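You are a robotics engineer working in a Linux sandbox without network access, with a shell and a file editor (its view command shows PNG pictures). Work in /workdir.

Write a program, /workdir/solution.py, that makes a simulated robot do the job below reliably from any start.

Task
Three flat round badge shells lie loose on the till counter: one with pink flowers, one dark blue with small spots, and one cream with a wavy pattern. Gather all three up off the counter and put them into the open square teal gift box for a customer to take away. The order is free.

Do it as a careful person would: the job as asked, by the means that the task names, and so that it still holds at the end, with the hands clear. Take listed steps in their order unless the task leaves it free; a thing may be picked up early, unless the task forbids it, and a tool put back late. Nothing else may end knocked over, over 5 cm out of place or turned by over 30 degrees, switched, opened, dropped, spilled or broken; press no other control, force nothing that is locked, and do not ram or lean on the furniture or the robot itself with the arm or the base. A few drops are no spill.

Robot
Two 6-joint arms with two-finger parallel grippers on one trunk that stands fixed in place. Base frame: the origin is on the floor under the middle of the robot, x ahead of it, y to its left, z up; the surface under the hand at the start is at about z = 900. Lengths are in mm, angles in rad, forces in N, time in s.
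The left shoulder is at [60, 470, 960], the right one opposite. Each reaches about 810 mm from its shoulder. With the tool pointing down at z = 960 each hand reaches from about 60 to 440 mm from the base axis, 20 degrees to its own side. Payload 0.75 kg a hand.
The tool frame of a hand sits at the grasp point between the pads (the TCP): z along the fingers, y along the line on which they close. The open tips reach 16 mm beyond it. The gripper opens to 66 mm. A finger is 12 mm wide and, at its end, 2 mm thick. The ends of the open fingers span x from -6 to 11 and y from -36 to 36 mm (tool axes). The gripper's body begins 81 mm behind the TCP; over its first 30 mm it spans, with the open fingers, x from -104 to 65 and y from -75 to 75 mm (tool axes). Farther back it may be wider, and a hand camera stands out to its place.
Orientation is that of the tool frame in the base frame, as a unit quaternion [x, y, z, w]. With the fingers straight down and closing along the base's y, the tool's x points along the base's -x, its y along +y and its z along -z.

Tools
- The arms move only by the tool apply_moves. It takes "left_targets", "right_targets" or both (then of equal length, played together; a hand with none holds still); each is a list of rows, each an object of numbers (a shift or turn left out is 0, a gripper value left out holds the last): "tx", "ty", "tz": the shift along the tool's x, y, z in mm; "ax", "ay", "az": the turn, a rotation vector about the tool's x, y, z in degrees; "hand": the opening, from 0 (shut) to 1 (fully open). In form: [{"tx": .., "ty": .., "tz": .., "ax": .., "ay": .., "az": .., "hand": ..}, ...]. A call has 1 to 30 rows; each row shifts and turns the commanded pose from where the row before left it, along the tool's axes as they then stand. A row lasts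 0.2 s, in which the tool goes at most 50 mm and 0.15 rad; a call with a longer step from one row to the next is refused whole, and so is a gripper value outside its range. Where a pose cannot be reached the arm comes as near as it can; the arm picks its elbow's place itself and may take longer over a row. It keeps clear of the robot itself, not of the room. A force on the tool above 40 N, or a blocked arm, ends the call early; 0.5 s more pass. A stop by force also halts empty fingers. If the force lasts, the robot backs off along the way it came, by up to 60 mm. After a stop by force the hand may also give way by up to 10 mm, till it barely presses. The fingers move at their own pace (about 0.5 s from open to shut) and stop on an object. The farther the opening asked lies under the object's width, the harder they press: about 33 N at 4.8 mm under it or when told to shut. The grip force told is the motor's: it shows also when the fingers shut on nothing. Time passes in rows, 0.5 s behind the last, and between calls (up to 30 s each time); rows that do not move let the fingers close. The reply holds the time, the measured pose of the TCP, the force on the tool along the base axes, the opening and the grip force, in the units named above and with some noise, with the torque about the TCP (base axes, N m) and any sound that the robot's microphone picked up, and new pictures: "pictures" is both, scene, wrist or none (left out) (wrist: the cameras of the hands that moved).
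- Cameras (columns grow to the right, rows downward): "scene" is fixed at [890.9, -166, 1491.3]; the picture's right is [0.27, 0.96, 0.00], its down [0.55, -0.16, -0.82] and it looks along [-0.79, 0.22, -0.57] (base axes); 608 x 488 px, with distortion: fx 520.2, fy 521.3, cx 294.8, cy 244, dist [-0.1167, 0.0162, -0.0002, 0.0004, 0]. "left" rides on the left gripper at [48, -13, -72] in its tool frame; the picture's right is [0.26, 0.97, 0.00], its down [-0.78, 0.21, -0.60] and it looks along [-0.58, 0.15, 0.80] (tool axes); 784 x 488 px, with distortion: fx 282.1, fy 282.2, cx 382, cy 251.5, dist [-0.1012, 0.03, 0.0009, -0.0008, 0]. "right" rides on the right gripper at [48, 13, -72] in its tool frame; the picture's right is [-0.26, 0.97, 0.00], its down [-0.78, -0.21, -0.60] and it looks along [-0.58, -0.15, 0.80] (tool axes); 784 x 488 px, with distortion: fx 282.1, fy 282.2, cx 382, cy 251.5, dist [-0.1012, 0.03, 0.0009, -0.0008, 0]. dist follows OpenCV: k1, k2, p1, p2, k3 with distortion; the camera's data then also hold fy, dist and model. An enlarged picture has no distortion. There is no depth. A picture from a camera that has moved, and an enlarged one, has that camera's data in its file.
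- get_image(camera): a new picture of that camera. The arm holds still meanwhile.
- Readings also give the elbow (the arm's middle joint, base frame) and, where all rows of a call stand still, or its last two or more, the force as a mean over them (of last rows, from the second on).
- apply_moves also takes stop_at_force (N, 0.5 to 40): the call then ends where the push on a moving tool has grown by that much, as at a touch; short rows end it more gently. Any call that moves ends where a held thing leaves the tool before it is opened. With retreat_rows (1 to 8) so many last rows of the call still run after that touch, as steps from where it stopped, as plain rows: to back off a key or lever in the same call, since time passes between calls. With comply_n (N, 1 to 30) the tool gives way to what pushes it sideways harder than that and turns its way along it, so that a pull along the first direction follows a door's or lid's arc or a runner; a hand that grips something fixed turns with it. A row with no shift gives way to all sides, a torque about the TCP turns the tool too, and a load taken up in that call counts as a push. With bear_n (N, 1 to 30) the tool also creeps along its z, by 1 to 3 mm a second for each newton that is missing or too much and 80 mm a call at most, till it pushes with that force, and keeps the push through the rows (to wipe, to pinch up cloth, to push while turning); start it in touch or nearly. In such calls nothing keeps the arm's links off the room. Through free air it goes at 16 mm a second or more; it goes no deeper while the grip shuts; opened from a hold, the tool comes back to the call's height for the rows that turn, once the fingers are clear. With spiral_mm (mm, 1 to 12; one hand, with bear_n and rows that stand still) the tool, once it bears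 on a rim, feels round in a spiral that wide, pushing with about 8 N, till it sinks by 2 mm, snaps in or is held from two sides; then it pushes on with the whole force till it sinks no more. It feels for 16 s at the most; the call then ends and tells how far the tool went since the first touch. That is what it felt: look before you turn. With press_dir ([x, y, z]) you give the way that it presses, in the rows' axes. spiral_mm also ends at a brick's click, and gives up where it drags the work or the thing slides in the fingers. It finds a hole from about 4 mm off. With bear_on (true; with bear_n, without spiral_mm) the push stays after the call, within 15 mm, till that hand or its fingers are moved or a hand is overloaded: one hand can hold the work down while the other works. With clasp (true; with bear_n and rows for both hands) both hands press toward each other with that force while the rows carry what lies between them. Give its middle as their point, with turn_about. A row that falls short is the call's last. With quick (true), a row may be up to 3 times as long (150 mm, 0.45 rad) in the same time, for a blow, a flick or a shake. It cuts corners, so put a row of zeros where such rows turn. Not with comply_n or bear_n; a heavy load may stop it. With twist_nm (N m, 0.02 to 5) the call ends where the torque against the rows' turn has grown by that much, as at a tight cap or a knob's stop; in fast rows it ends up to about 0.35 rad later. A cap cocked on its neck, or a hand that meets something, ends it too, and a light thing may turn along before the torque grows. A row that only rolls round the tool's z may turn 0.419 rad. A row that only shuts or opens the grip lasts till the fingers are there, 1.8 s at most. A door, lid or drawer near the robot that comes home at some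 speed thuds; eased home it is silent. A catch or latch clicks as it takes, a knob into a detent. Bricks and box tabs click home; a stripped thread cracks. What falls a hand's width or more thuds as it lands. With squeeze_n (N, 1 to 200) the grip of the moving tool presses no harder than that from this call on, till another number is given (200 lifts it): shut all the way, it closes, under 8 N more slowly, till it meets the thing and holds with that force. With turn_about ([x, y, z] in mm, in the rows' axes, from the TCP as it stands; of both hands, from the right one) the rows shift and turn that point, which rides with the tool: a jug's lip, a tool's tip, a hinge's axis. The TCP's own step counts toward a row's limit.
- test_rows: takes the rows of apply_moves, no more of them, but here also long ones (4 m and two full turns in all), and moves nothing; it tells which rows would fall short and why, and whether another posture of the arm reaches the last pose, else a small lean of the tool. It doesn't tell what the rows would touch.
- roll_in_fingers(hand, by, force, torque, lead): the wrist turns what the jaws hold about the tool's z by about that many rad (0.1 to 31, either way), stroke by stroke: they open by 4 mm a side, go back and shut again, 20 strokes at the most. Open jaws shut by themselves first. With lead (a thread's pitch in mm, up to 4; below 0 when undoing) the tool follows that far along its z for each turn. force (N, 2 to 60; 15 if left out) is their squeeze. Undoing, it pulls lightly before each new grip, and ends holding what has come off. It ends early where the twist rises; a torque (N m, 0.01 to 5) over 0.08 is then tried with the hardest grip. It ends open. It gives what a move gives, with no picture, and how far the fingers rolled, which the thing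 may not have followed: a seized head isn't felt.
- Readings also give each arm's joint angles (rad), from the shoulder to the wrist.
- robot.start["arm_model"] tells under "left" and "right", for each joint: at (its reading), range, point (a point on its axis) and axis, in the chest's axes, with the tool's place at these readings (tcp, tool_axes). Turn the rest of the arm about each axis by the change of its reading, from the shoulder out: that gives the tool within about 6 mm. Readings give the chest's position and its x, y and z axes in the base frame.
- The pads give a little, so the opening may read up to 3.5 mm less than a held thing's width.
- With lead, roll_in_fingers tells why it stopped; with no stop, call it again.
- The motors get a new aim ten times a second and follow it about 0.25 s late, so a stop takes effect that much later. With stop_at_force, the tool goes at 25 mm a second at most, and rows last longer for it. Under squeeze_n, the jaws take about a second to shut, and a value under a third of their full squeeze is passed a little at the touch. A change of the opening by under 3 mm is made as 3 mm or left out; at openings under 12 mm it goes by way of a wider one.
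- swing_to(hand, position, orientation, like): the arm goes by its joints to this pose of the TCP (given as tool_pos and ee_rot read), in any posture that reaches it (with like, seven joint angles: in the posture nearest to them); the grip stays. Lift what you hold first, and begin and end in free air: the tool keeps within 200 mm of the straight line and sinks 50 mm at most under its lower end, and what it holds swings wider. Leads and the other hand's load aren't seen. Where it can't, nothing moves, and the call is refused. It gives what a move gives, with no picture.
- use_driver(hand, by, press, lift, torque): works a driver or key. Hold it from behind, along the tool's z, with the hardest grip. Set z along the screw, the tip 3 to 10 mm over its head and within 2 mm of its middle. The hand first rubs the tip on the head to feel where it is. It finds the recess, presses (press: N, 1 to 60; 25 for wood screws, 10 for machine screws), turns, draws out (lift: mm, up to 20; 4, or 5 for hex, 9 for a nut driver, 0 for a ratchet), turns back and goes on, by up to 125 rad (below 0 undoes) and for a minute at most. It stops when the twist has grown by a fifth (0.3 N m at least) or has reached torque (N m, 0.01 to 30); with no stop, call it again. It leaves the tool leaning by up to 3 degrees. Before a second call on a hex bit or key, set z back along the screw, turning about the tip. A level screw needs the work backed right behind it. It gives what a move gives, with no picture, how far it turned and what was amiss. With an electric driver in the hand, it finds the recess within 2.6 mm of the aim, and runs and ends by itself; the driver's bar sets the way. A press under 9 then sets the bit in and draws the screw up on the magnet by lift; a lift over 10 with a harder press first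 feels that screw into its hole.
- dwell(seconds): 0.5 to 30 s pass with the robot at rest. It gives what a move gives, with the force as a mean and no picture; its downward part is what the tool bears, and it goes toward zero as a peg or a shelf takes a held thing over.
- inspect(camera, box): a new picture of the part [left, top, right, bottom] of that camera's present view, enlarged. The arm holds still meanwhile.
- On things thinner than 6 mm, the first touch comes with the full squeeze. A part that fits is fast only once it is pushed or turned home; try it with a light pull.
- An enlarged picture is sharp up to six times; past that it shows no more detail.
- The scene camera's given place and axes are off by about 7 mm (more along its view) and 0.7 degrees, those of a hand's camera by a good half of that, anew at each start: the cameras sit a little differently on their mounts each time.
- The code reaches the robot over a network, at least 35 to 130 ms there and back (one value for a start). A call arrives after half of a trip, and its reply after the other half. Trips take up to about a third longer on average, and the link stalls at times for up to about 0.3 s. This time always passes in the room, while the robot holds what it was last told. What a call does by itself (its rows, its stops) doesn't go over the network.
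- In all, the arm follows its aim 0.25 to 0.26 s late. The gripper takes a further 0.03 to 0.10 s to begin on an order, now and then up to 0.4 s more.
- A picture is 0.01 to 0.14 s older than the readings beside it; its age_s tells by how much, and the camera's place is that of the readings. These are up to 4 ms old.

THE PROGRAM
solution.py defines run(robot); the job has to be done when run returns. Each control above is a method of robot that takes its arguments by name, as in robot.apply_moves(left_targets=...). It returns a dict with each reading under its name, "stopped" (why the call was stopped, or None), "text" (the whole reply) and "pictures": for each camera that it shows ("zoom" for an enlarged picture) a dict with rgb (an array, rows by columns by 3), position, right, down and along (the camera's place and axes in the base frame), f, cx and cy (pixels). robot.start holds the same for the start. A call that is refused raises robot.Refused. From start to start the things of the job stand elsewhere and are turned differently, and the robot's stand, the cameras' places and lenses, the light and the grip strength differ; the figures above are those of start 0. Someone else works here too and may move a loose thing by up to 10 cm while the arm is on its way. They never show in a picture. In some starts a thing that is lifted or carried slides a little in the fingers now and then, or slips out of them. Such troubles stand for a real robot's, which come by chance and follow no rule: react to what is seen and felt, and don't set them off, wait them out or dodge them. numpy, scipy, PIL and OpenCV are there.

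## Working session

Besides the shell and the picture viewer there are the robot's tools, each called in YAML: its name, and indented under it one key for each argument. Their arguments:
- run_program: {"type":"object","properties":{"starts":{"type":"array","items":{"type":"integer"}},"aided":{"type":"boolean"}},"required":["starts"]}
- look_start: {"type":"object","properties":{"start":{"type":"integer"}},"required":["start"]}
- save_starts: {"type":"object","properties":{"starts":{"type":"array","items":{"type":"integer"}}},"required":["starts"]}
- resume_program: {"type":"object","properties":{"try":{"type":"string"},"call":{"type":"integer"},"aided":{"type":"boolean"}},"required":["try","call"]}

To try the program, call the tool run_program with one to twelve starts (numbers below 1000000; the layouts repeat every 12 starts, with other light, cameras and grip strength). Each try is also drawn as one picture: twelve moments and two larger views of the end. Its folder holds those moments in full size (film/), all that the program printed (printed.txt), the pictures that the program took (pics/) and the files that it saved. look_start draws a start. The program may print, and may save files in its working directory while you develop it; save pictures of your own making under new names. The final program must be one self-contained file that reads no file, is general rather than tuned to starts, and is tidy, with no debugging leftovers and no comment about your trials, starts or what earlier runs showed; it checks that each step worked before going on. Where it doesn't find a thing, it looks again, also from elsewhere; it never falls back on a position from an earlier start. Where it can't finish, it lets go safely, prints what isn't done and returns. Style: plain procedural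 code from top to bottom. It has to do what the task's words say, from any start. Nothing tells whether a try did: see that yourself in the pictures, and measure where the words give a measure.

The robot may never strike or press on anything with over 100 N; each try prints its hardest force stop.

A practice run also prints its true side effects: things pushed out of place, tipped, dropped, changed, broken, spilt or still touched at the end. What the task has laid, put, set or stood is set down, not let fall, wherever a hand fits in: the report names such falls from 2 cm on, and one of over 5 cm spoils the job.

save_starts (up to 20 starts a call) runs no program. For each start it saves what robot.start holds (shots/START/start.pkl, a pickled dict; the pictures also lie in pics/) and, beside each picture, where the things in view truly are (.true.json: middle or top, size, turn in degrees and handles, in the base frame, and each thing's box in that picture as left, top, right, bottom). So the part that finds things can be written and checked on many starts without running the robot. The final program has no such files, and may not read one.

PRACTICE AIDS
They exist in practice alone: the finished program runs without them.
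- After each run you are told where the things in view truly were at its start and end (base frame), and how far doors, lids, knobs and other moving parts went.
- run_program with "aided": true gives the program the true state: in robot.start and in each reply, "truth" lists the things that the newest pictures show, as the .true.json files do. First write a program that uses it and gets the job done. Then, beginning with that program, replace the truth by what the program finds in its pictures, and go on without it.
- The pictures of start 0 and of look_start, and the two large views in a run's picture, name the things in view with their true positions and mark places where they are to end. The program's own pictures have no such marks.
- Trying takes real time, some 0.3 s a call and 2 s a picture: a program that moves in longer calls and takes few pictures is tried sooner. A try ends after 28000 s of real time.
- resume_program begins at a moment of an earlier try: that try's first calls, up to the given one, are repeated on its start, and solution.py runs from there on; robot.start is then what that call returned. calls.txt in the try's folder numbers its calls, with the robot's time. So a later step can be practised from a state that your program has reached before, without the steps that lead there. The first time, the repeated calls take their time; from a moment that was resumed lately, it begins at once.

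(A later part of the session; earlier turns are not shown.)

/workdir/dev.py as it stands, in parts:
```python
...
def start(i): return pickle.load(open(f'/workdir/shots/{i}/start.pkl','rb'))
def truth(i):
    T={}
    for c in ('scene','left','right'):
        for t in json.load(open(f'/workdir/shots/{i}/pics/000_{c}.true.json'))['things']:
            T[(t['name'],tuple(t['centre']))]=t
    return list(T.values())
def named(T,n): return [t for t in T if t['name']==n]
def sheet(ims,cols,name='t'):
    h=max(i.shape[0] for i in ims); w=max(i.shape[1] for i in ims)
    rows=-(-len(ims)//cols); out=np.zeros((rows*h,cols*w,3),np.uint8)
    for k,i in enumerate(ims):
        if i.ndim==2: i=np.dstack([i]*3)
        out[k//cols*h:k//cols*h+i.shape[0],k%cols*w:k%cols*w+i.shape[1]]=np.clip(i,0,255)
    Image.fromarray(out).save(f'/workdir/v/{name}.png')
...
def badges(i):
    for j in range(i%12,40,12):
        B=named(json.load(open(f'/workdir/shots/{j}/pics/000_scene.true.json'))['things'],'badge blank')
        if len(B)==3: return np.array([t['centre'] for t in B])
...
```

View /workdir/v/t.png

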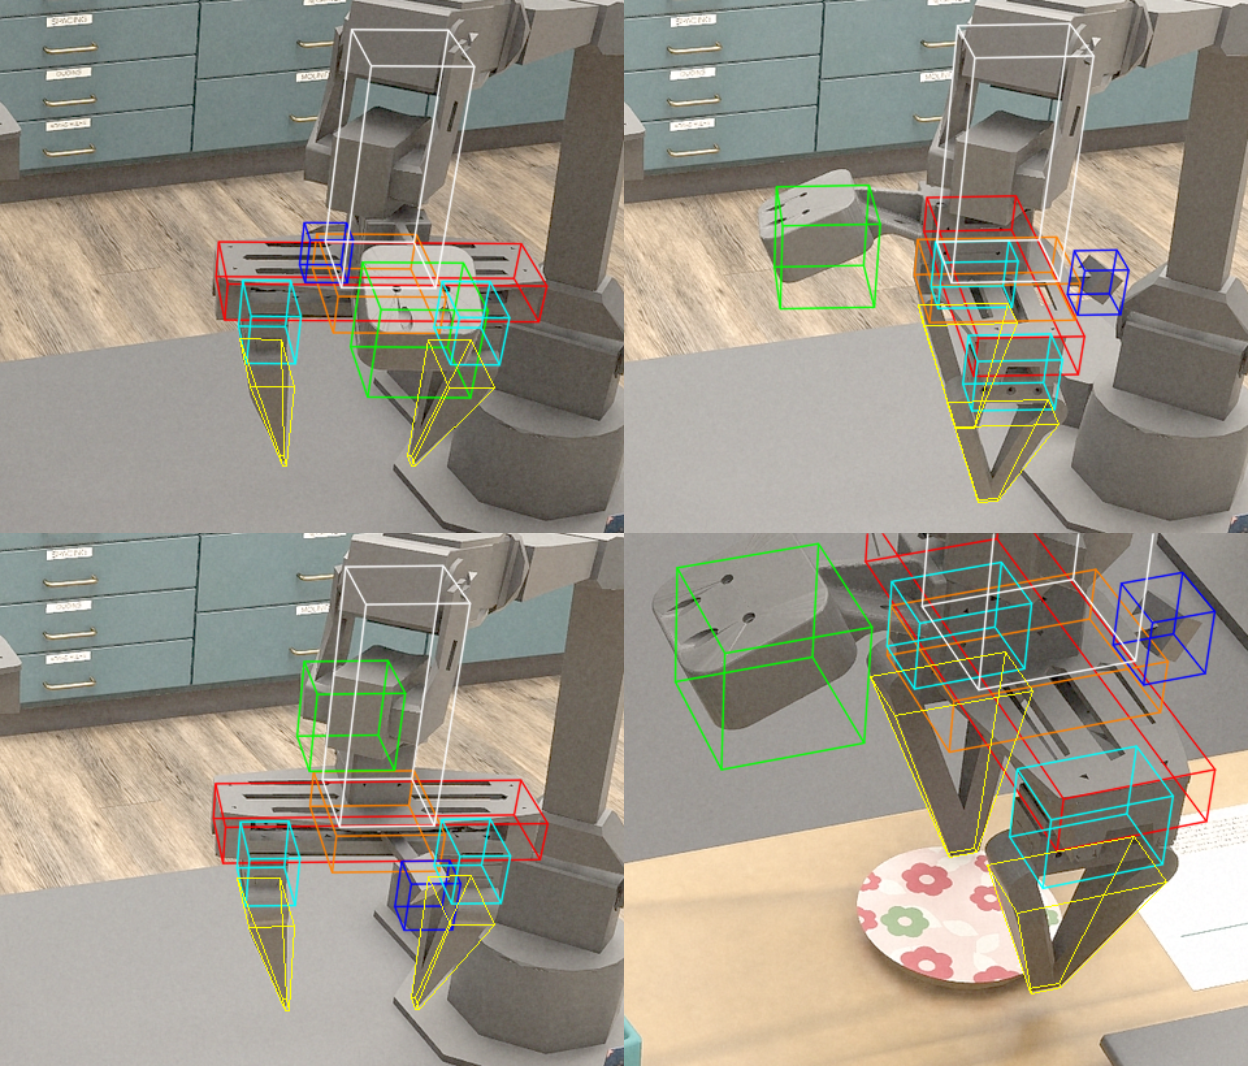

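```bash
cd /workdir && ls && cat lib.py kin.py
```

```text
__pycache__
dev.py
kin.py
lib.py
pics
runs
shots
solution.py
start0
t1.py
t2.py
t3.py
t4.py
t5.py
t6.py
t7.py
v
vis.py
import numpy as np, pickle, os
from scipy.spatial.transform import Rotation as Rot
np.set_printoptions(precision=2,suppress=True,linewidth=200)
def pose(r,h): return np.array(r[h+'_tool_pos'],float), Rot.from_quat(r[h+'_ee_rot']).as_matrix()
def ori(yaw,tilt=0.):
    # yaw: heading (deg) of the tool's -x; tilt: tips lean toward the heading
    R0=np.diag([-1.,1,-1])
    return Rot.from_euler('z',yaw,degrees=True).as_matrix()@Rot.from_euler('y',-tilt,degrees=True).as_matrix()@R0
def rows(p0,R0,p1,R1,step=30,astep=0.12,n=None):
    rv=Rot.from_matrix(R0.T@R1).as_rotvec()
    n=n or max(1,int(np.ceil(max(np.linalg.norm(p1-p0)/step,np.linalg.norm(rv)/astep))))
    out=[];R=R0
    for i in range(n):
        t=R.T@(p1-p0)/n; a=np.degrees(rv/n)
        out.append(dict(tx=float(t[0]),ty=float(t[1]),tz=float(t[2]),ax=float(a[0]),ay=float(a[1]),az=float(a[2])))
        R=R@Rot.from_rotvec(rv/n).as_matrix()
    return out
def proj(pic,P):
    P=np.atleast_2d(P)-pic['position']
    z=P@pic['along']; x=P@pic['right']/z; y=P@pic['down']/z
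    k=pic.get('dist')
    if k is not None:
        r2=x*x+y*y; g=1+k[0]*r2+k[1]*r2*r2+k[4]*r2**3
        x,y=x*g+2*k[2]*x*y+k[3]*(r2+2*x*x), y*g+k[2]*(r2+2*y*y)+2*k[3]*x*y
    return np.c_[pic['cx']+pic['f']*x,pic['cy']+pic.get('fy',pic['f'])*y]
import numpy as np
from scipy.spatial.transform import Rotation
UPPER,FORE,HANDL,BEND=305.9,300.,199.7,0.1965
SH={'left':np.array([60,470,960.]),'right':np.array([60,-470,960.])}
def turn(axis,a): return Rotation.from_euler(axis,a).as_matrix()
def ik(h,pos,rot):
    wrist=pos-HANDL*rot[:,2]; d=wrist-SH[h]; span=np.linalg.norm(d)
    if span>UPPER+FORE: return None
    head=np.arctan2(d[1],d[0])
    lean=np.arctan2(np.hypot(d[0],d[1]),d[2])-np.arccos((UPPER**2+span**2-FORE**2)/(2*UPPER*span))
    bend=np.pi-np.arccos((UPPER**2+FORE**2-span**2)/(2*UPPER*FORE))
    m=(turn('z',head)@turn('y',lean+bend)).T@rot
    a,b,c=Rotation.from_matrix(m).as_euler('ZYZ')
    return np.array([head,lean,bend,a,b,c])
def fk(h,q):
    R=turn('z',q[0])@turn('y',q[1]); e=SH[h]+UPPER*R[:,2]; R=R@turn('y',q[2]); w=e+FORE*R[:,2]
    R=R@Rotation.from_euler('ZYZ',q[3:]).as_matrix(); return w+HANDL*R[:,2],R,e,w
```

```bash
cd /workdir && cat vis.py dev.py t3.py
```

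```text
import numpy as np, cv2
from scipy import ndimage
from scipy.optimize import least_squares
from scipy.spatial.transform import Rotation
FACE_R=32.5; FACE_Z=905.
def make_view(pic):
    axes=np.column_stack([pic['right'],pic['down'],pic['along']])
    return dict(rgb=np.asarray(pic['rgb'],np.float32),pos=np.array(pic['position'],float),
                axes=Rotation.from_matrix(axes).as_matrix(),
                focal=np.array([pic['f'],pic.get('fy',pic['f'])]),mid=np.array([pic['cx'],pic['cy']]),
                dist=np.array(pic.get('dist',np.zeros(5)),float))
def project(view,points):
    p=(np.asarray(points,float)-view['pos'])@view['axes']
    depth=np.maximum(p[...,2],1e-3)
    x,y=p[...,0]/depth,p[...,1]/depth
    r2=np.minimum(x*x+y*y,4.)
    k1,k2,p1,p2,k3=view['dist']
    g=1+r2*(k1+r2*(k2+r2*k3))
    uv=np.stack([x*g+2*p1*x*y+p2*(r2+2*x*x),y*g+p1*(r2+2*y*y)+2*p2*x*y],-1)
    return np.clip(uv*view['focal']+view['mid'],-1e4,1e4)
def rays(view,uv):
    k=np.array([[view['focal'][0],0,view['mid'][0]],[0,view['focal'][1],view['mid'][1]],[0,0,1]])
    xy=cv2.undistortPoints(np.asarray(uv,float).reshape(-1,1,2),k,view['dist']).reshape(-1,2)
    d=np.column_stack([xy,np.ones(len(xy))])@view['axes'].T
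    return d/np.linalg.norm(d,axis=1,keepdims=True)
def sample(image,uv):
    flat=uv.reshape(-1,uv.shape[-2],2).astype(np.float32)
    out=cv2.remap(image,flat,None,cv2.INTER_LINEAR,borderMode=cv2.BORDER_REPLICATE)
    return out.reshape(uv.shape[:-1]+image.shape[2:])
def in_picture(view,uv,border=2):
    h,w=view['rgb'].shape[:2]
    return (uv[...,0]>border)&(uv[...,0]<w-1-border)&(uv[...,1]>border)&(uv[...,1]<h-1-border)
def top_view(view,z,lo,hi,step):
    x,y=np.meshgrid(np.arange(lo[0],hi[0],step),np.arange(lo[1],hi[1],step),indexing='ij')
    pts=np.dstack([x,y,np.full(x.shape,z)])
    uv=project(view,pts)
    return sample(view['rgb'],uv),in_picture(view,uv),pts
def opponent(rgb):
    l=np.log(rgb+25.)
    return np.stack([l.mean(-1),1.5*(l[...,0]-l[...,1]),1.5*(l[...,1]-l[...,2])],-1).astype(np.float32)
def ring_score(top,valid,radius):
    o=cv2.GaussianBlur(opponent(top),(0,0),1.)
    gx,gy=np.gradient(o,axis=(0,1))
    xx,xy,yy=[(a*b).sum(-1)*valid for a,b in((gx,gx),(gx,gy),(gy,gy))]
    norm=xx+yy+0.025**2
    c2,s2=(xx-yy)/norm,2*xy/norm
    n=int(radius+5); u,v=np.mgrid[-n:n+1,-n:n+1]
    w=np.exp(-.5*((np.hypot(u,v)-radius)/.8)**2); w/=w.sum(); a=2*np.arctan2(v,u)
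    return cv2.filter2D(c2,-1,w*np.cos(a),borderType=cv2.BORDER_CONSTANT)+cv2.filter2D(s2,-1,w*np.sin(a),borderType=cv2.BORDER_CONSTANT)
def along(a,b,n):
    """n short segments spread along the edge a-b"""
    t=((np.arange(n)+.5)/n)[:,None,None]+np.array([[-.002],[.002]])
    return np.asarray(a,float)+t*(np.asarray(b,float)-a)
def edge_frame(view,pieces):
    uv=project(view,pieces); t=uv[...,1,:]-uv[...,0,:]
    t/=np.linalg.norm(t,axis=-1,keepdims=True)+1e-9
    return uv.mean(-2),np.stack([t[...,1],-t[...,0]],-1)
def find_edges(view,uv,normal,width):
    steps=np.arange(-width-1.5,width+1.6,.5)
    side=np.stack([-normal[:,1],normal[:,0]],-1)
    line=uv[:,None]+steps[:,None]*normal[:,None]
    prof=opponent(np.mean([sample(view['rgb'],line+k*side[:,None]) for k in(-1,0,1)],0))
    g=np.linalg.norm(ndimage.gaussian_filter1d(prof,1.6,axis=1,order=1,mode='nearest'),axis=2)*2
    k=2+np.argmax((np.sqrt(g)*(1-.5*(steps/(width+1.5))**2))[:,2:-2],axis=1); i=np.arange(len(uv))
    lo,hi=np.maximum(k-2,0),np.minimum(k+2,len(steps)-1)
    k=np.clip(np.argmax(np.where((np.arange(len(steps))>=lo[:,None])&(np.arange(len(steps))<=hi[:,None]),g,0),axis=1),1,len(steps)-2)
    a,b,c=g[i,k-1],g[i,k],g[i,k+1]
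    off=steps[k]+.5*np.clip(.5*(a-c)/np.minimum(a-2*b+c,-1e-9),-1,1)
    return uv+off[:,None]*normal,(b>.025)&(b>=a)&(b>=c)&in_picture(view,uv,4)
def fit_outline(view,outline,spread,widths,x=None,skip=None):
    spread=np.asarray(spread,float)
    x=np.zeros(len(spread)) if x is None else x
    for w in widths:
        uv,n=edge_frame(view,outline(x)); hit,ok=find_edges(view,uv,n,w)
        if skip is not None: ok&=~skip(uv)
        gap=lambda x:((project(view,outline(x).mean(-2))-hit)*n).sum(-1)
        sc=max(.4,w/8)
        def res(x):
            d=gap(x)[ok]/sc
            return np.r_[np.sign(d)*np.sqrt(np.log1p(d*d)),x/spread]
        x=least_squares(res,x,x_scale=spread,max_nfev=15).x
    return x,ok&(abs(gap(x))<1.),hit,n
def circle(c,normal,r,n=90):
    a=np.cross(normal,[0,1,0]); a/=np.linalg.norm(a); b=np.cross(normal,a)
    t=(np.arange(n)*2*np.pi/n)[:,None]+[-.003,.003]
    return c+r*(np.cos(t)[...,None]*a+np.sin(t)[...,None]*b)
def block_edges(lo,hi,eye,spacing=14,counts=None):
    """pieces along those edges of a cuboid that can be seen from eye"""
    lo,hi=np.asarray(lo,float),np.asarray(hi,float); out=[]
    for k in range(3):
        i,j=(k+1)%3,(k+2)%3
        for a,seen_a in((lo[i],eye[i]<lo[i]),(hi[i],eye[i]>hi[i])):
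            for b,seen_b in((lo[j],eye[j]<lo[j]),(hi[j],eye[j]>hi[j])):
                if seen_a or seen_b:
                    p,q=lo.copy(),hi.copy(); p[i]=q[i]=a; p[j]=q[j]=b
                    out.append(along(p,q,counts or max(1,round((hi[k]-lo[k])/spacing))))
    return np.vstack(out)
import numpy as np, pickle, json, cv2
from PIL import Image
np.set_printoptions(precision=2,suppress=True,linewidth=200)
def start(i): return pickle.load(open(f'/workdir/shots/{i}/start.pkl','rb'))
def truth(i):
    T={}
    for c in ('scene','left','right'):
        for t in json.load(open(f'/workdir/shots/{i}/pics/000_{c}.true.json'))['things']:
            T[(t['name'],tuple(t['centre']))]=t
    return list(T.values())
def named(T,n): return [t for t in T if t['name']==n]
def sheet(ims,cols,name='t'):
    h=max(i.shape[0] for i in ims); w=max(i.shape[1] for i in ims)
    rows=-(-len(ims)//cols); out=np.zeros((rows*h,cols*w,3),np.uint8)
    for k,i in enumerate(ims):
        if i.ndim==2: i=np.dstack([i]*3)
        out[k//cols*h:k//cols*h+i.shape[0],k%cols*w:k%cols*w+i.shape[1]]=np.clip(i,0,255)
    Image.fromarray(out).save(f'/workdir/v/{name}.png')
from scipy.optimize import least_squares
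from scipy.spatial.transform import Rotation as Rot
from lib import proj
def moved(p,x):
    R=Rot.from_rotvec(x[3:6]).as_matrix(); q=dict(p)
    q['position']=p['position']+x[:3]
    for k in('right','down','along'): q[k]=R@p[k]
    return q
def corners(t):
    s=np.array(t['size'])/2; c=np.array([[a,b,d] for a in(-1,1) for b in(-1,1) for d in(-1,1)])*s
    P=Rot.from_euler('z',t['yaw'],degrees=True).apply(c)+t['centre']
    P[:,2]=np.where(c[:,2]<0,*t['foot_top_z']); return P
def bbox(p,P):
    uv=proj(p,P); return np.r_[uv.min(0),uv.max(0)]
def badges(i):
    for j in range(i%12,40,12):
        B=named(json.load(open(f'/workdir/shots/{j}/pics/000_scene.true.json'))['things'],'badge blank')
        if len(B)==3: return np.array([t['centre'] for t in B])
def true_scene(i):
    a=np.linspace(0,6.283,100)
    p=start(i)['pictures']['scene']; T=json.load(open(f'/workdir/shots/{i}/pics/000_scene.true.json'))['things']
    U=[t for t in T if t['name'] in('open gift box','order card')]; B=named(T,'badge blank')
    circ=lambda c:np.c_[33*np.cos(a)+c[0],33*np.sin(a)+c[1],0*a+905.5]
    def f(x):
        q=moved(p,x); o=np.array([.5,-.5,.5,-.5])*0
        return np.concatenate([bbox(q,corners(t))-t['box'] for t in U]+[bbox(q,circ(t['centre']))-t['box'] for t in B]+[x[:3]/15,x[3:6]/.02])
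    return moved(p,least_squares(f,np.zeros(6),x_scale=[1,1,1,.001,.001,.001]).x)
def wire(im,uvf,lo,hi,col,k=1):
    c=np.array([[a,b,d] for a in(lo[0],hi[0]) for b in(lo[1],hi[1]) for d in(lo[2],hi[2])],float); uv=(uvf(c)+.5)*k-.5
    for i in range(8):
        for j in(1,2,4):
            if not i&j: cv2.line(im,tuple(np.int32(uv[i]*16)),tuple(np.int32(uv[i|j]*16)),col,1,cv2.LINE_AA,4)
from dev import *
from vis import *
from lib import pose
def fingers(g,op):
    out=[]
    for s,(x0,x1) in((-1,g[0:2]),(1,g[2:4])):
        th,a,b,c,d,w=g[4:10]; L=25; y=op/2+w
        V=np.array([[x1+b*L,s*(y+th+c*L),16-L],[x1,s*(y+th),16],[x1,s*y,16],[x0,s*y,16],[x0-a*L,s*(y+d*L),16-L]])
        out+=[along(V[0],V[1],20),along(V[1],V[2],3)[1:2],along(V[2],V[3],12)[1:-1],along(V[3],V[4],20)]
    return np.vstack(out)
def rigid(P,x): return Rotation.from_rotvec(x[3:6]).apply(P.reshape(-1,3)-[48,0,-72]).reshape(P.shape)+[48,0,-72]+x[:3]
data=[]
for st in(2,4,5):
    s,log=pickle.load(open(f'runs/005_start{st}/log.pkl','rb'))
    for k,(t,h,c,r) in enumerate(log):
        if t=='tips':
            v=make_view(r['pictures']['zoom']); rr=log[k-1][3]; p,R=pose(rr,h)
            v['pos']=R.T@(v['pos']-p); v['axes']=R.T@v['axes']; print(v['pos'],v['axes'][:,2]*100,v['axes'][:,0]*100)
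            if rr[h+'_opening']>20: data.append(((st,h),v,rr[h+'_opening']))
keys=sorted({d[0] for d in data})
g=np.array([-5,7,-5,7,2,.33,.33,.33,0,0.]); X={}
for key in keys:
    _,v,op=[d for d in data if d[0]==key][0]; P=fingers(g,op); lum=np.log(cv2.GaussianBlur(v['rgb'],(0,0),3)+25).mean(-1)
    G=np.mgrid[-9:9.1:1,-9:9.1:1,-9:9.1:1.5].reshape(3,-1).T
    uv,n=edge_frame(v,P+G[:,None,None]); sc=abs(sample(lum,uv+4*n)-sample(lum,uv-4*n)).clip(0,.5).mean(1)
    X[key]=np.r_[G[sc.argmax()],0,0,0]
for w in(14,10,6,4,3,3):
    H=[]
    for key,v,op in data:
        uv,n=edge_frame(v,rigid(fingers(g,op),X[key])); H.append((*find_edges(v,uv,n,w),n))
    def res(z):
        out=[]
        for (key,v,op),(hit,ok,n) in zip(data,H):
            x=z[10+6*keys.index(key):][:6]
            d=((project(v,rigid(fingers(z[:10],op),x).mean(1))-hit)*n).sum(1)[ok]/max(.4,w/6); out.append(np.sign(d)*np.sqrt(np.log1p(d*d)))
        return np.r_[np.concatenate(out),(z[10:].reshape(-1,6)/[3,3,3,.005,.005,.005]).ravel()]
    r=least_squares(res,np.r_[g,np.concatenate([X[k] for k in keys])],x_scale='jac'); g=r.x[:10]
    for i,k in enumerate(keys): X[k]=r.x[10+6*i:][:6]
np.set_printoptions(precision=3); print(g,np.median(abs(r.fun)))
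for k in keys: print(k,X[k][:3],np.degrees(X[k][3:]))
ims=[]
for key,v,op in data[::3]:
    im=(255*(v['rgb']/255)**.7).astype(np.uint8).copy()
    for u in project(v,rigid(fingers(g,op),X[key]).mean(1)): cv2.circle(im,(int(u[0]*16),int(u[1]*16)),20,(0,255,0),-1,cv2.LINE_AA,4)
    ims.append(im[120:])
sheet(ims,2)
pickle.dump((g,X),open('v/mounts.pkl','wb'))
```

```bash
cd /workdir && cat t1.py t2.py t6.py t7.py t4.py solution.py
```

```text
from dev import *
from vis import *
rows=[];ims=[]
for i in range(40):
    s=start(i); B=np.array([t['centre'] for t in named(truth(i),'badge blank')])
    for c in('scene','left','right'):
        v=make_view(s['pictures'][c]); step=1.5
        top,valid,pts=top_view(v,FACE_Z,(150,-400),(720,480),step)
        sc=np.max([ring_score(top,valid,FACE_R*k/step) for k in((1,) if c=='scene' else (.92,1,1.08))],0)
        pk=np.argwhere((sc==ndimage.maximum_filter(sc,15))&(sc>.25)&valid)
        for a,b in pk:
            d=np.linalg.norm(B[:,:2]-pts[a,b,:2],axis=1)
            m=(np.linalg.norm(pts-pts[a,b],axis=2)<.85*FACE_R)&valid
            rows.append(dict(i=i,c=c,sc=sc[a,b],d=d.min(),px=top[m],p=pts[a,b].copy(),off=pts[a,b,:2]-B[d.argmin(),:2],im=np.pad(top,((30,30),(30,30),(0,0)))[a:a+60,b:b+60].copy()))
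pickle.dump(rows,open('v/cands.pkl','wb'))
print(len(rows))
for c in('scene','left','right'):
    R=[r for r in rows if r['c']==c]
    print(c,'near',np.percentile([r['sc'] for r in R if r['d']<22],[0,5,25,50,100]),sum(r['d']<22 for r in R),'far',np.percentile([r['sc'] for r in R if r['d']>45],[50,90,99,100]),sum(r['d']>45 for r in R))
rows.sort(key=lambda r:-r['sc'])
sheet([r['im'] for r in rows[:400]],25)
print([round(float(r['sc']),2) for r in rows[:400:25]])
from dev import *
from vis import *
rows=pickle.load(open('v/cands.pkl','rb'))
BB={i:badges(i) for i in range(12)}
u,v=np.mgrid[-30:30,-30:30]*1.5; rr=np.hypot(u,v)/FACE_R; an=np.arctan2(v,u)
def feats(im):
    o=opponent(im); ins=rr<.85
    px=o[ins]; ground=np.median(px,0); d=px-ground
    red=d[:,1]-d[:,2]*.5; teal=-d[:,1]
    out=o[(rr>1.12)&(rr<1.35)]
    differs=np.median(np.linalg.norm(out-ground,axis=1))
    fine=cv2.GaussianBlur(o,(0,0),.7)-cv2.GaussianBlur(o,(0,0),3)
    spots=(fine[...,0]==ndimage.maximum_filter(fine[...,0],5))&(fine[...,0]>.1)&ins
    return [ground[0],ground[1],ground[2],np.percentile(red,90),np.percentile(teal,95),np.percentile(d[:,0],10),np.percentile(d[:,0],98),differs,spots.sum(),fine[ins][:,1].std(),ground[0]-np.median(out[:,0]),np.percentile(d[:,0],85)]
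names='lum rg gb red90 teal95 l10 l98 differs spots fine_rg lighter l85'.split()
G={k:[] for k in(0,1,2,'x')}
for r in rows:
    if r['sc']<.42: continue
    d=np.linalg.norm(BB[r['i']%12][:,:2]-r['p'][:2],axis=1)
    k=int(d.argmin()) if d.min()<32 else 'x' if d.min()>60 else None
    if k is not None: G[k].append(feats(r['im']))
for n,name in enumerate(names):
    print(name.ljust(8),*[str(np.percentile(np.array(G[k])[:,n],[0,5,50,95,100]))for k in G])
print({k:len(G[k]) for k in G})
from dev import *
from vis import *
def vmoved(v,x):
    Q=Rotation.from_rotvec(x[3:6]).as_matrix(); return dict(v,pos=v['pos']+x[:3],axes=Q@v['axes'])
V={}
for i in range(40):
    v=make_view(true_scene(i)); T=truth(i); b=named(T,'open gift box')[0]
    R=Rotation.from_euler('z',b['yaw'],degrees=True).as_matrix(); c=np.r_[b['centre'][:2],900]
    P=np.vstack([block_edges([-85,-85,0],[85,85,80],R.T@(v['pos']-c),7)@R.T+c]+[circle(np.r_[x[:2],905.5],np.array([0,0,1.]),33,40) for x in badges(i)])
    m=np.array([400,0,900.])
    out=lambda x:(P-m)@Rotation.from_rotvec(x[3:]).as_matrix().T+m+x[:3]
    x,ok,_,_=fit_outline(v,out,[5,5,10,.01,.01,.01],(5,3,2,2))
    Q=Rotation.from_rotvec(x[3:]).as_matrix()
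    V[i]=dict(v,pos=Q.T@(v['pos']-m-x[:3])+m,axes=Q.T@v['axes'])
pickle.dump(V,open('v/truecams.pkl','wb'))
SH={3:(50,-50),10:(50,50),11:(0,-50)}
g=np.array([475,75,900,625,265,948, 480,148,950,620,262,1040, 361,165,908,475,245,914, 485,85,948,615,138,950.]).reshape(-1,2,3)
def model(g,v,i):
    s=np.r_[SH.get(i%12,(0,0)),0]; return np.vstack([block_edges(a,b,v['pos']-s,counts=8)[:] +s for a,b in zip(g[:,0],g[:,1])])
for w in(6,4,3,2):
    g0=g.copy(); H={}
    def mdl(g,i):
        s=np.r_[SH.get(i%12,(0,0)),0]; out=[]
        for (a,b),(a0,b0) in zip(g,g0):
            P=block_edges(a0,b0,V[i]['pos']-s,counts=8); out.append((P-a0)/(b0-a0)*(b-a)+a+s)
        return np.vstack(out)
    for i,v in V.items():
        uv,n=edge_frame(v,mdl(g,i)); H[i]=(*find_edges(v,uv,n,w),n)
    def res(z):
        o=[]
        for i,v in V.items():
            hit,ok,n=H[i]; d=((project(v,mdl(z.reshape(-1,2,3),i).mean(1))-hit)*n).sum(1)[ok]/max(.7,w/4); o.append(np.sign(d)*np.sqrt(np.log1p(d*d)))
        return np.r_[np.concatenate(o),(z-g0.ravel())/3]
    g=least_squares(res,g.ravel(),max_nfev=6).x.reshape(-1,2,3)
print(g.reshape(-1,6))
ims=[]
for i in (7,8,14,6,22,33):
    v=V[i]; c=np.r_[SH.get(i%12,(0,0)),0]
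    im=cv2.resize((255*(v['rgb']/255)**.7).astype(np.uint8),None,fx=2,fy=2,interpolation=cv2.INTER_CUBIC)
    for (lo,hi),col in zip(g,((255,0,0),(0,255,0),(0,0,255),(255,255,0))): wire(im,lambda P:project(v,P+c),lo,hi,col,2)
    u,w=np.int32(project(v,[510,170,960]+c)*2); ims.append(np.pad(im,((300,300),(300,300),(0,0)))[w+130:w+470,u+70:u+530])
sheet(ims,3)
from dev import *
from vis import *
from lib import pose
s,log=pickle.load(open('runs/003_start0/log.pkl','rb')); V=pickle.load(open('v/truecams.pkl','rb'))[0]
tips={'zfront':[(239,374),(336,375)],'zside':[None,(908-608,405)],'zback':[(339,868-486),(240,869-486)],'ztouch':[(888-608,732-486),(952-608,836-486)]}
ims=[]
for k,(t,r) in enumerate(log):
    if t in tips:
        v=make_view(r['pictures']['zoom']); v['pos']=V['pos']; v['axes']=V['axes']; p,R=pose(log[k-1][1],'left')
        def T(x,P): return np.asarray(P,float)@(Rotation.from_rotvec(x[3:]).as_matrix()@R).T+p+x[:3]
        def res(x):
            uv=project(v,T(x,[[2.5,-34,16],[2.5,34,16]])); 
            o=[uv[i]-tips[t][i] for i in(0,1) if tips[t][i]]
            return np.r_[np.concatenate(o),x[:3]/10,x[3:]/.03]
        x=least_squares(res,np.zeros(6),x_scale='jac').x; print(t,x[:3],np.degrees(x[3:]))
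        im=(255*(v['rgb']/255)**.55).astype(np.uint8).copy(); f=lambda P:project(v,T(x,P))
        for lo,hi,col in(((-22,-75,-100),(24,75,-81),(255,0,0)),((-34,-25,-100),(34,25,-81),(255,128,0)),((-104,-22,-130),(-60,22,-88),(0,255,0)),((44,-26,-92),(65,-4,-68),(0,0,255)),((-18,38,-81),(20,62,-55),(0,255,255)),((-18,-62,-81),(20,-38,-55),(0,255,255)),((-25,-22,-205),(25,22,-100),(255,255,255))):
            wire(im,f,lo,hi,col)
        for sg in(-1,1):
            A=np.array([[-2.5,33,16],[7.5,33,16],[7.5,35,16],[-2.5,35,16]])*[1,sg,1]; B=np.array([[-24,38,-45],[24,38,-45],[24,60,-45],[-24,60,-45]])*[1,sg,1]
            a,b=np.int32(f(A)),np.int32(f(B)); cv2.polylines(im,[a,b],True,(255,255,0))
            for i in range(4): cv2.line(im,tuple(a[i]),tuple(b[i]),(255,255,0))
        ims.append(im[20:430,20:500] if t!='ztouch' else im[:410,20:500])
sheet([cv2.resize(i,None,fx=1.3,fy=1.3) for i in ims],2)
from dev import *
from vis import *
from lib import pose
from kin import ik
g,X=pickle.load(open('v/mounts.pkl','rb'))
np.set_printoptions(precision=1)
for st in(2,4,5):
    s,log=pickle.load(open(f'runs/005_start{st}/log.pkl','rb')); B=badges(st)
    for t,h,c,r in log:
        if t!='view': continue
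        v=make_view(r['pictures'][h]); p,R=pose(r,h); x=X[(st,h)]
        Rm=Rotation.from_rotvec(x[3:]).as_matrix(); c0=np.array([48,0,-72.])
        cp=R.T@(v['pos']-p); ca=R.T@v['axes']
        v['pos']=p+R@(Rm.T@(cp-c0-x[:3])+c0); v['axes']=R@Rm.T@ca
        top,valid,pts=top_view(v,FACE_Z,(200,-150),(560,260),1.5)
        sc=np.max([ring_score(top,valid,FACE_R*k/1.5) for k in(.92,1,1.08)],0)
        H=[];ind=[]
        for b in B:
            m=np.where(np.linalg.norm(pts[...,:2]-b[:2],axis=2)<36,sc,0); k=np.unravel_index(m.argmax(),m.shape)
            if m[k]<.45: continue
            c0=pts[k]; ray=(c0-v['pos']); ray/=abs(ray[2])
            out=lambda x:circle(c0+[x[0],x[1],0]+x[2]*ray,np.array([x[3],x[4],1])/np.linalg.norm([x[3],x[4],1]),FACE_R)
            y,ok,hit,n=fit_outline(v,out,[5,5,10,.1,.1],(6,4,3,2))
            if ok.mean()>.5: H.append((b,hit[ok])); ind.append(np.r_[np.degrees(y[3:5]),ok.mean()*100])
        if len(H)<2: continue
        def res(z):
            Q=Rotation.from_rotvec(z[3:6]).as_matrix(); w=dict(v,pos=p+z[:3]+Q@(v['pos']-p),axes=Q@v['axes']); o=[]
            for b,hit in H:
                d=rays(w,hit); P=w['pos']+d*((FACE_Z-w['pos'][2])/d[:,2])[:,None]; o.append(np.linalg.norm(P[:,:2]-b[:2],axis=1)-z[6])
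            return np.concatenate(o)
        z=least_squares(res,np.r_[np.zeros(6),FACE_R],x_scale='jac',loss='soft_l1',f_scale=.2)
        Q=Rotation.from_rotvec(z.x[3:6]).as_matrix()
        print(st,h[0],len(H),'dp',z.x[:3],'rot(tool)',np.degrees(R.T@z.x[3:6]),'R %.2f rms %.2f'%(z.x[6],np.std(z.fun)),'n',np.degrees(Q.T[:2,2]),*ind)
import sys,os; sys.path.insert(0,'/workdir')
from lib import *
from kin import ik
def run(robot):
    log=[]; s=robot.start; cmd={}
    def L(tag,r,h):
        log.append((tag,h,cmd[h],r)); return r
    def go(h,p,R,tag,step=25,**k):
        p=np.array(p,float)
        rw=rows(*cmd[h],p,R,step); cmd[h]=(p,R)
        if 'hand' in k:
            rw[0]['hand']=k.pop('hand'); rw+=[{}]*3
        return L(tag,robot.apply_moves(**{h+'_targets':rw},**k),h)
    def swing(h,p,R):
        cmd[h]=(np.array(p,float),R)
        L('swing',robot.swing_to(hand=h,position=list(map(float,p)),orientation=list(Rot.from_matrix(R).as_quat())),h)
    B=np.array([t['centre'] for t in s['truth'] if t['name']=='badge blank']); print(B)
    b=B[np.argmin(np.linalg.norm(B[:,:2]-[340,30],axis=1))][:2]*0+[350,40]
    swing('right',[200,-250,1200],ori(55))
    for h,yaw,park in(('left',-50,[230,300,1200]),('right',58,[200,-250,1200])):
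        tilt=5 if h=='left' else 25
        if h=='right': go(h,[270,-110,1150],ori(yaw,tilt),'via')
        swing(h,[*b,1070],ori(yaw,tilt))
        for z in(1050,1010):
            go(h,[*b,z],ori(yaw,tilt),'view',pictures='wrist')
        for op in(1,.55,.1):
            go(h,[*b,1010],ori(yaw,tilt),'open',hand=op)
            L('tips',robot.inspect(camera=h,box=[250,120,530,294]),h)
        go(h,[*b,1010],ori(yaw,tilt),'open',hand=1)
        go(h,[*b,1030],ori(yaw+30,tilt),'view',pictures='wrist')
        go(h,[*b,1030],ori(yaw-30,tilt),'view',pictures='wrist')
        go(h,[*b,1030],ori(yaw,tilt+15),'view',pictures='wrist')
        c=np.array([*b,1030.]); R=ori(yaw,tilt); go(h,c,R,'back')
        rad=np.array([np.cos(np.radians(yaw)),np.sin(np.radians(yaw)),0]); tan=np.array([-rad[1],rad[0],0])
        for name,d in(('z',np.array([0,0,1.])),('rad',-rad),('tan',tan)):
            for a in(4,8,14,20,30,26,22,16,10,0):
                go(h,c+a*d,R,name)
        go(h,[*b,1090],ori(yaw,tilt),'up')
        swing(h,park,ori(yaw))
    pickle.dump((s,log),open('log.pkl','wb'))
```

```bash
cd /workdir && python -c "
from dev import *
sheet([start(i)['pictures']['scene']['rgb'] for i in range(6)],3,'a')
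sheet([start(i)['pictures']['scene']['rgb'] for i in range(6,12)],3,'b')
for i in range(12):
    b=named(truth(i),'open gift box')[0]; print(i,badges(i)[:,:2].tolist(),b['centre'],b['yaw'],start(i)['pictures']['scene']['position'])
"
```

```text
0 [[287.0, 71.0], [390.0, 60.0], [470.0, 40.0]] [325.0, -92.0, 940.0] 11.0 [ 890.9 -166.  1491.3]
1 [[315.0, 184.0], [390.0, 60.0], [470.0, 40.0]] [348.0, -162.0, 940.0] 87.0 [ 772.6  373.5 1514.7]
2 [[302.0, 124.0], [390.0, 60.0], [472.0, -1.0]] [353.0, -146.0, 940.0] -171.0 [ 691.3 -229.5 1699.5]
3 [[327.0, 61.0], [440.0, 10.0], [520.0, -10.0]] [395.0, -184.0, 940.0] -138.0 [ 913.3  170.1 1766.7]
4 [[267.0, 74.0], [390.0, 60.0], [470.0, 40.0]] [323.0, -131.0, 940.0] -24.0 [ 732.   262.2 1609. ]
5 [[336.0, -12.0], [302.0, 174.0], [477.0, 15.0]] [368.0, -165.0, 940.0] 4.0 [1128.9  244.1 1772.2]
6 [[352.0, -15.0], [390.0, 60.0], [473.0, -52.0]] [299.0, -154.0, 940.0] -94.0 [ 794.3  376.9 1710.1]
7 [[265.0, 136.0], [393.0, 24.0], [470.0, 40.0]] [343.0, -135.0, 940.0] 2.0 [ -53.5 -610.9 1712.2]
8 [[291.0, 23.0], [410.0, 27.0], [470.0, 40.0]] [326.0, -140.0, 940.0] -154.0 [1213.9 -178.8 1677.1]
9 [[262.0, 178.0], [390.0, 60.0], [470.0, 40.0]] [339.0, -99.0, 940.0] 10.0 [ 874.8  -12.1 1658.1]
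10 [[355.0, 175.0], [440.0, 110.0], [520.0, 90.0]] [358.0, -78.0, 940.0] 98.0 [1038.6 -201.1 1545.6]
11 [[298.0, 49.0], [390.0, 10.0], [470.0, -10.0]] [314.0, -200.0, 940.0] 179.0 [ 939.  -307.4 1957.2]
```

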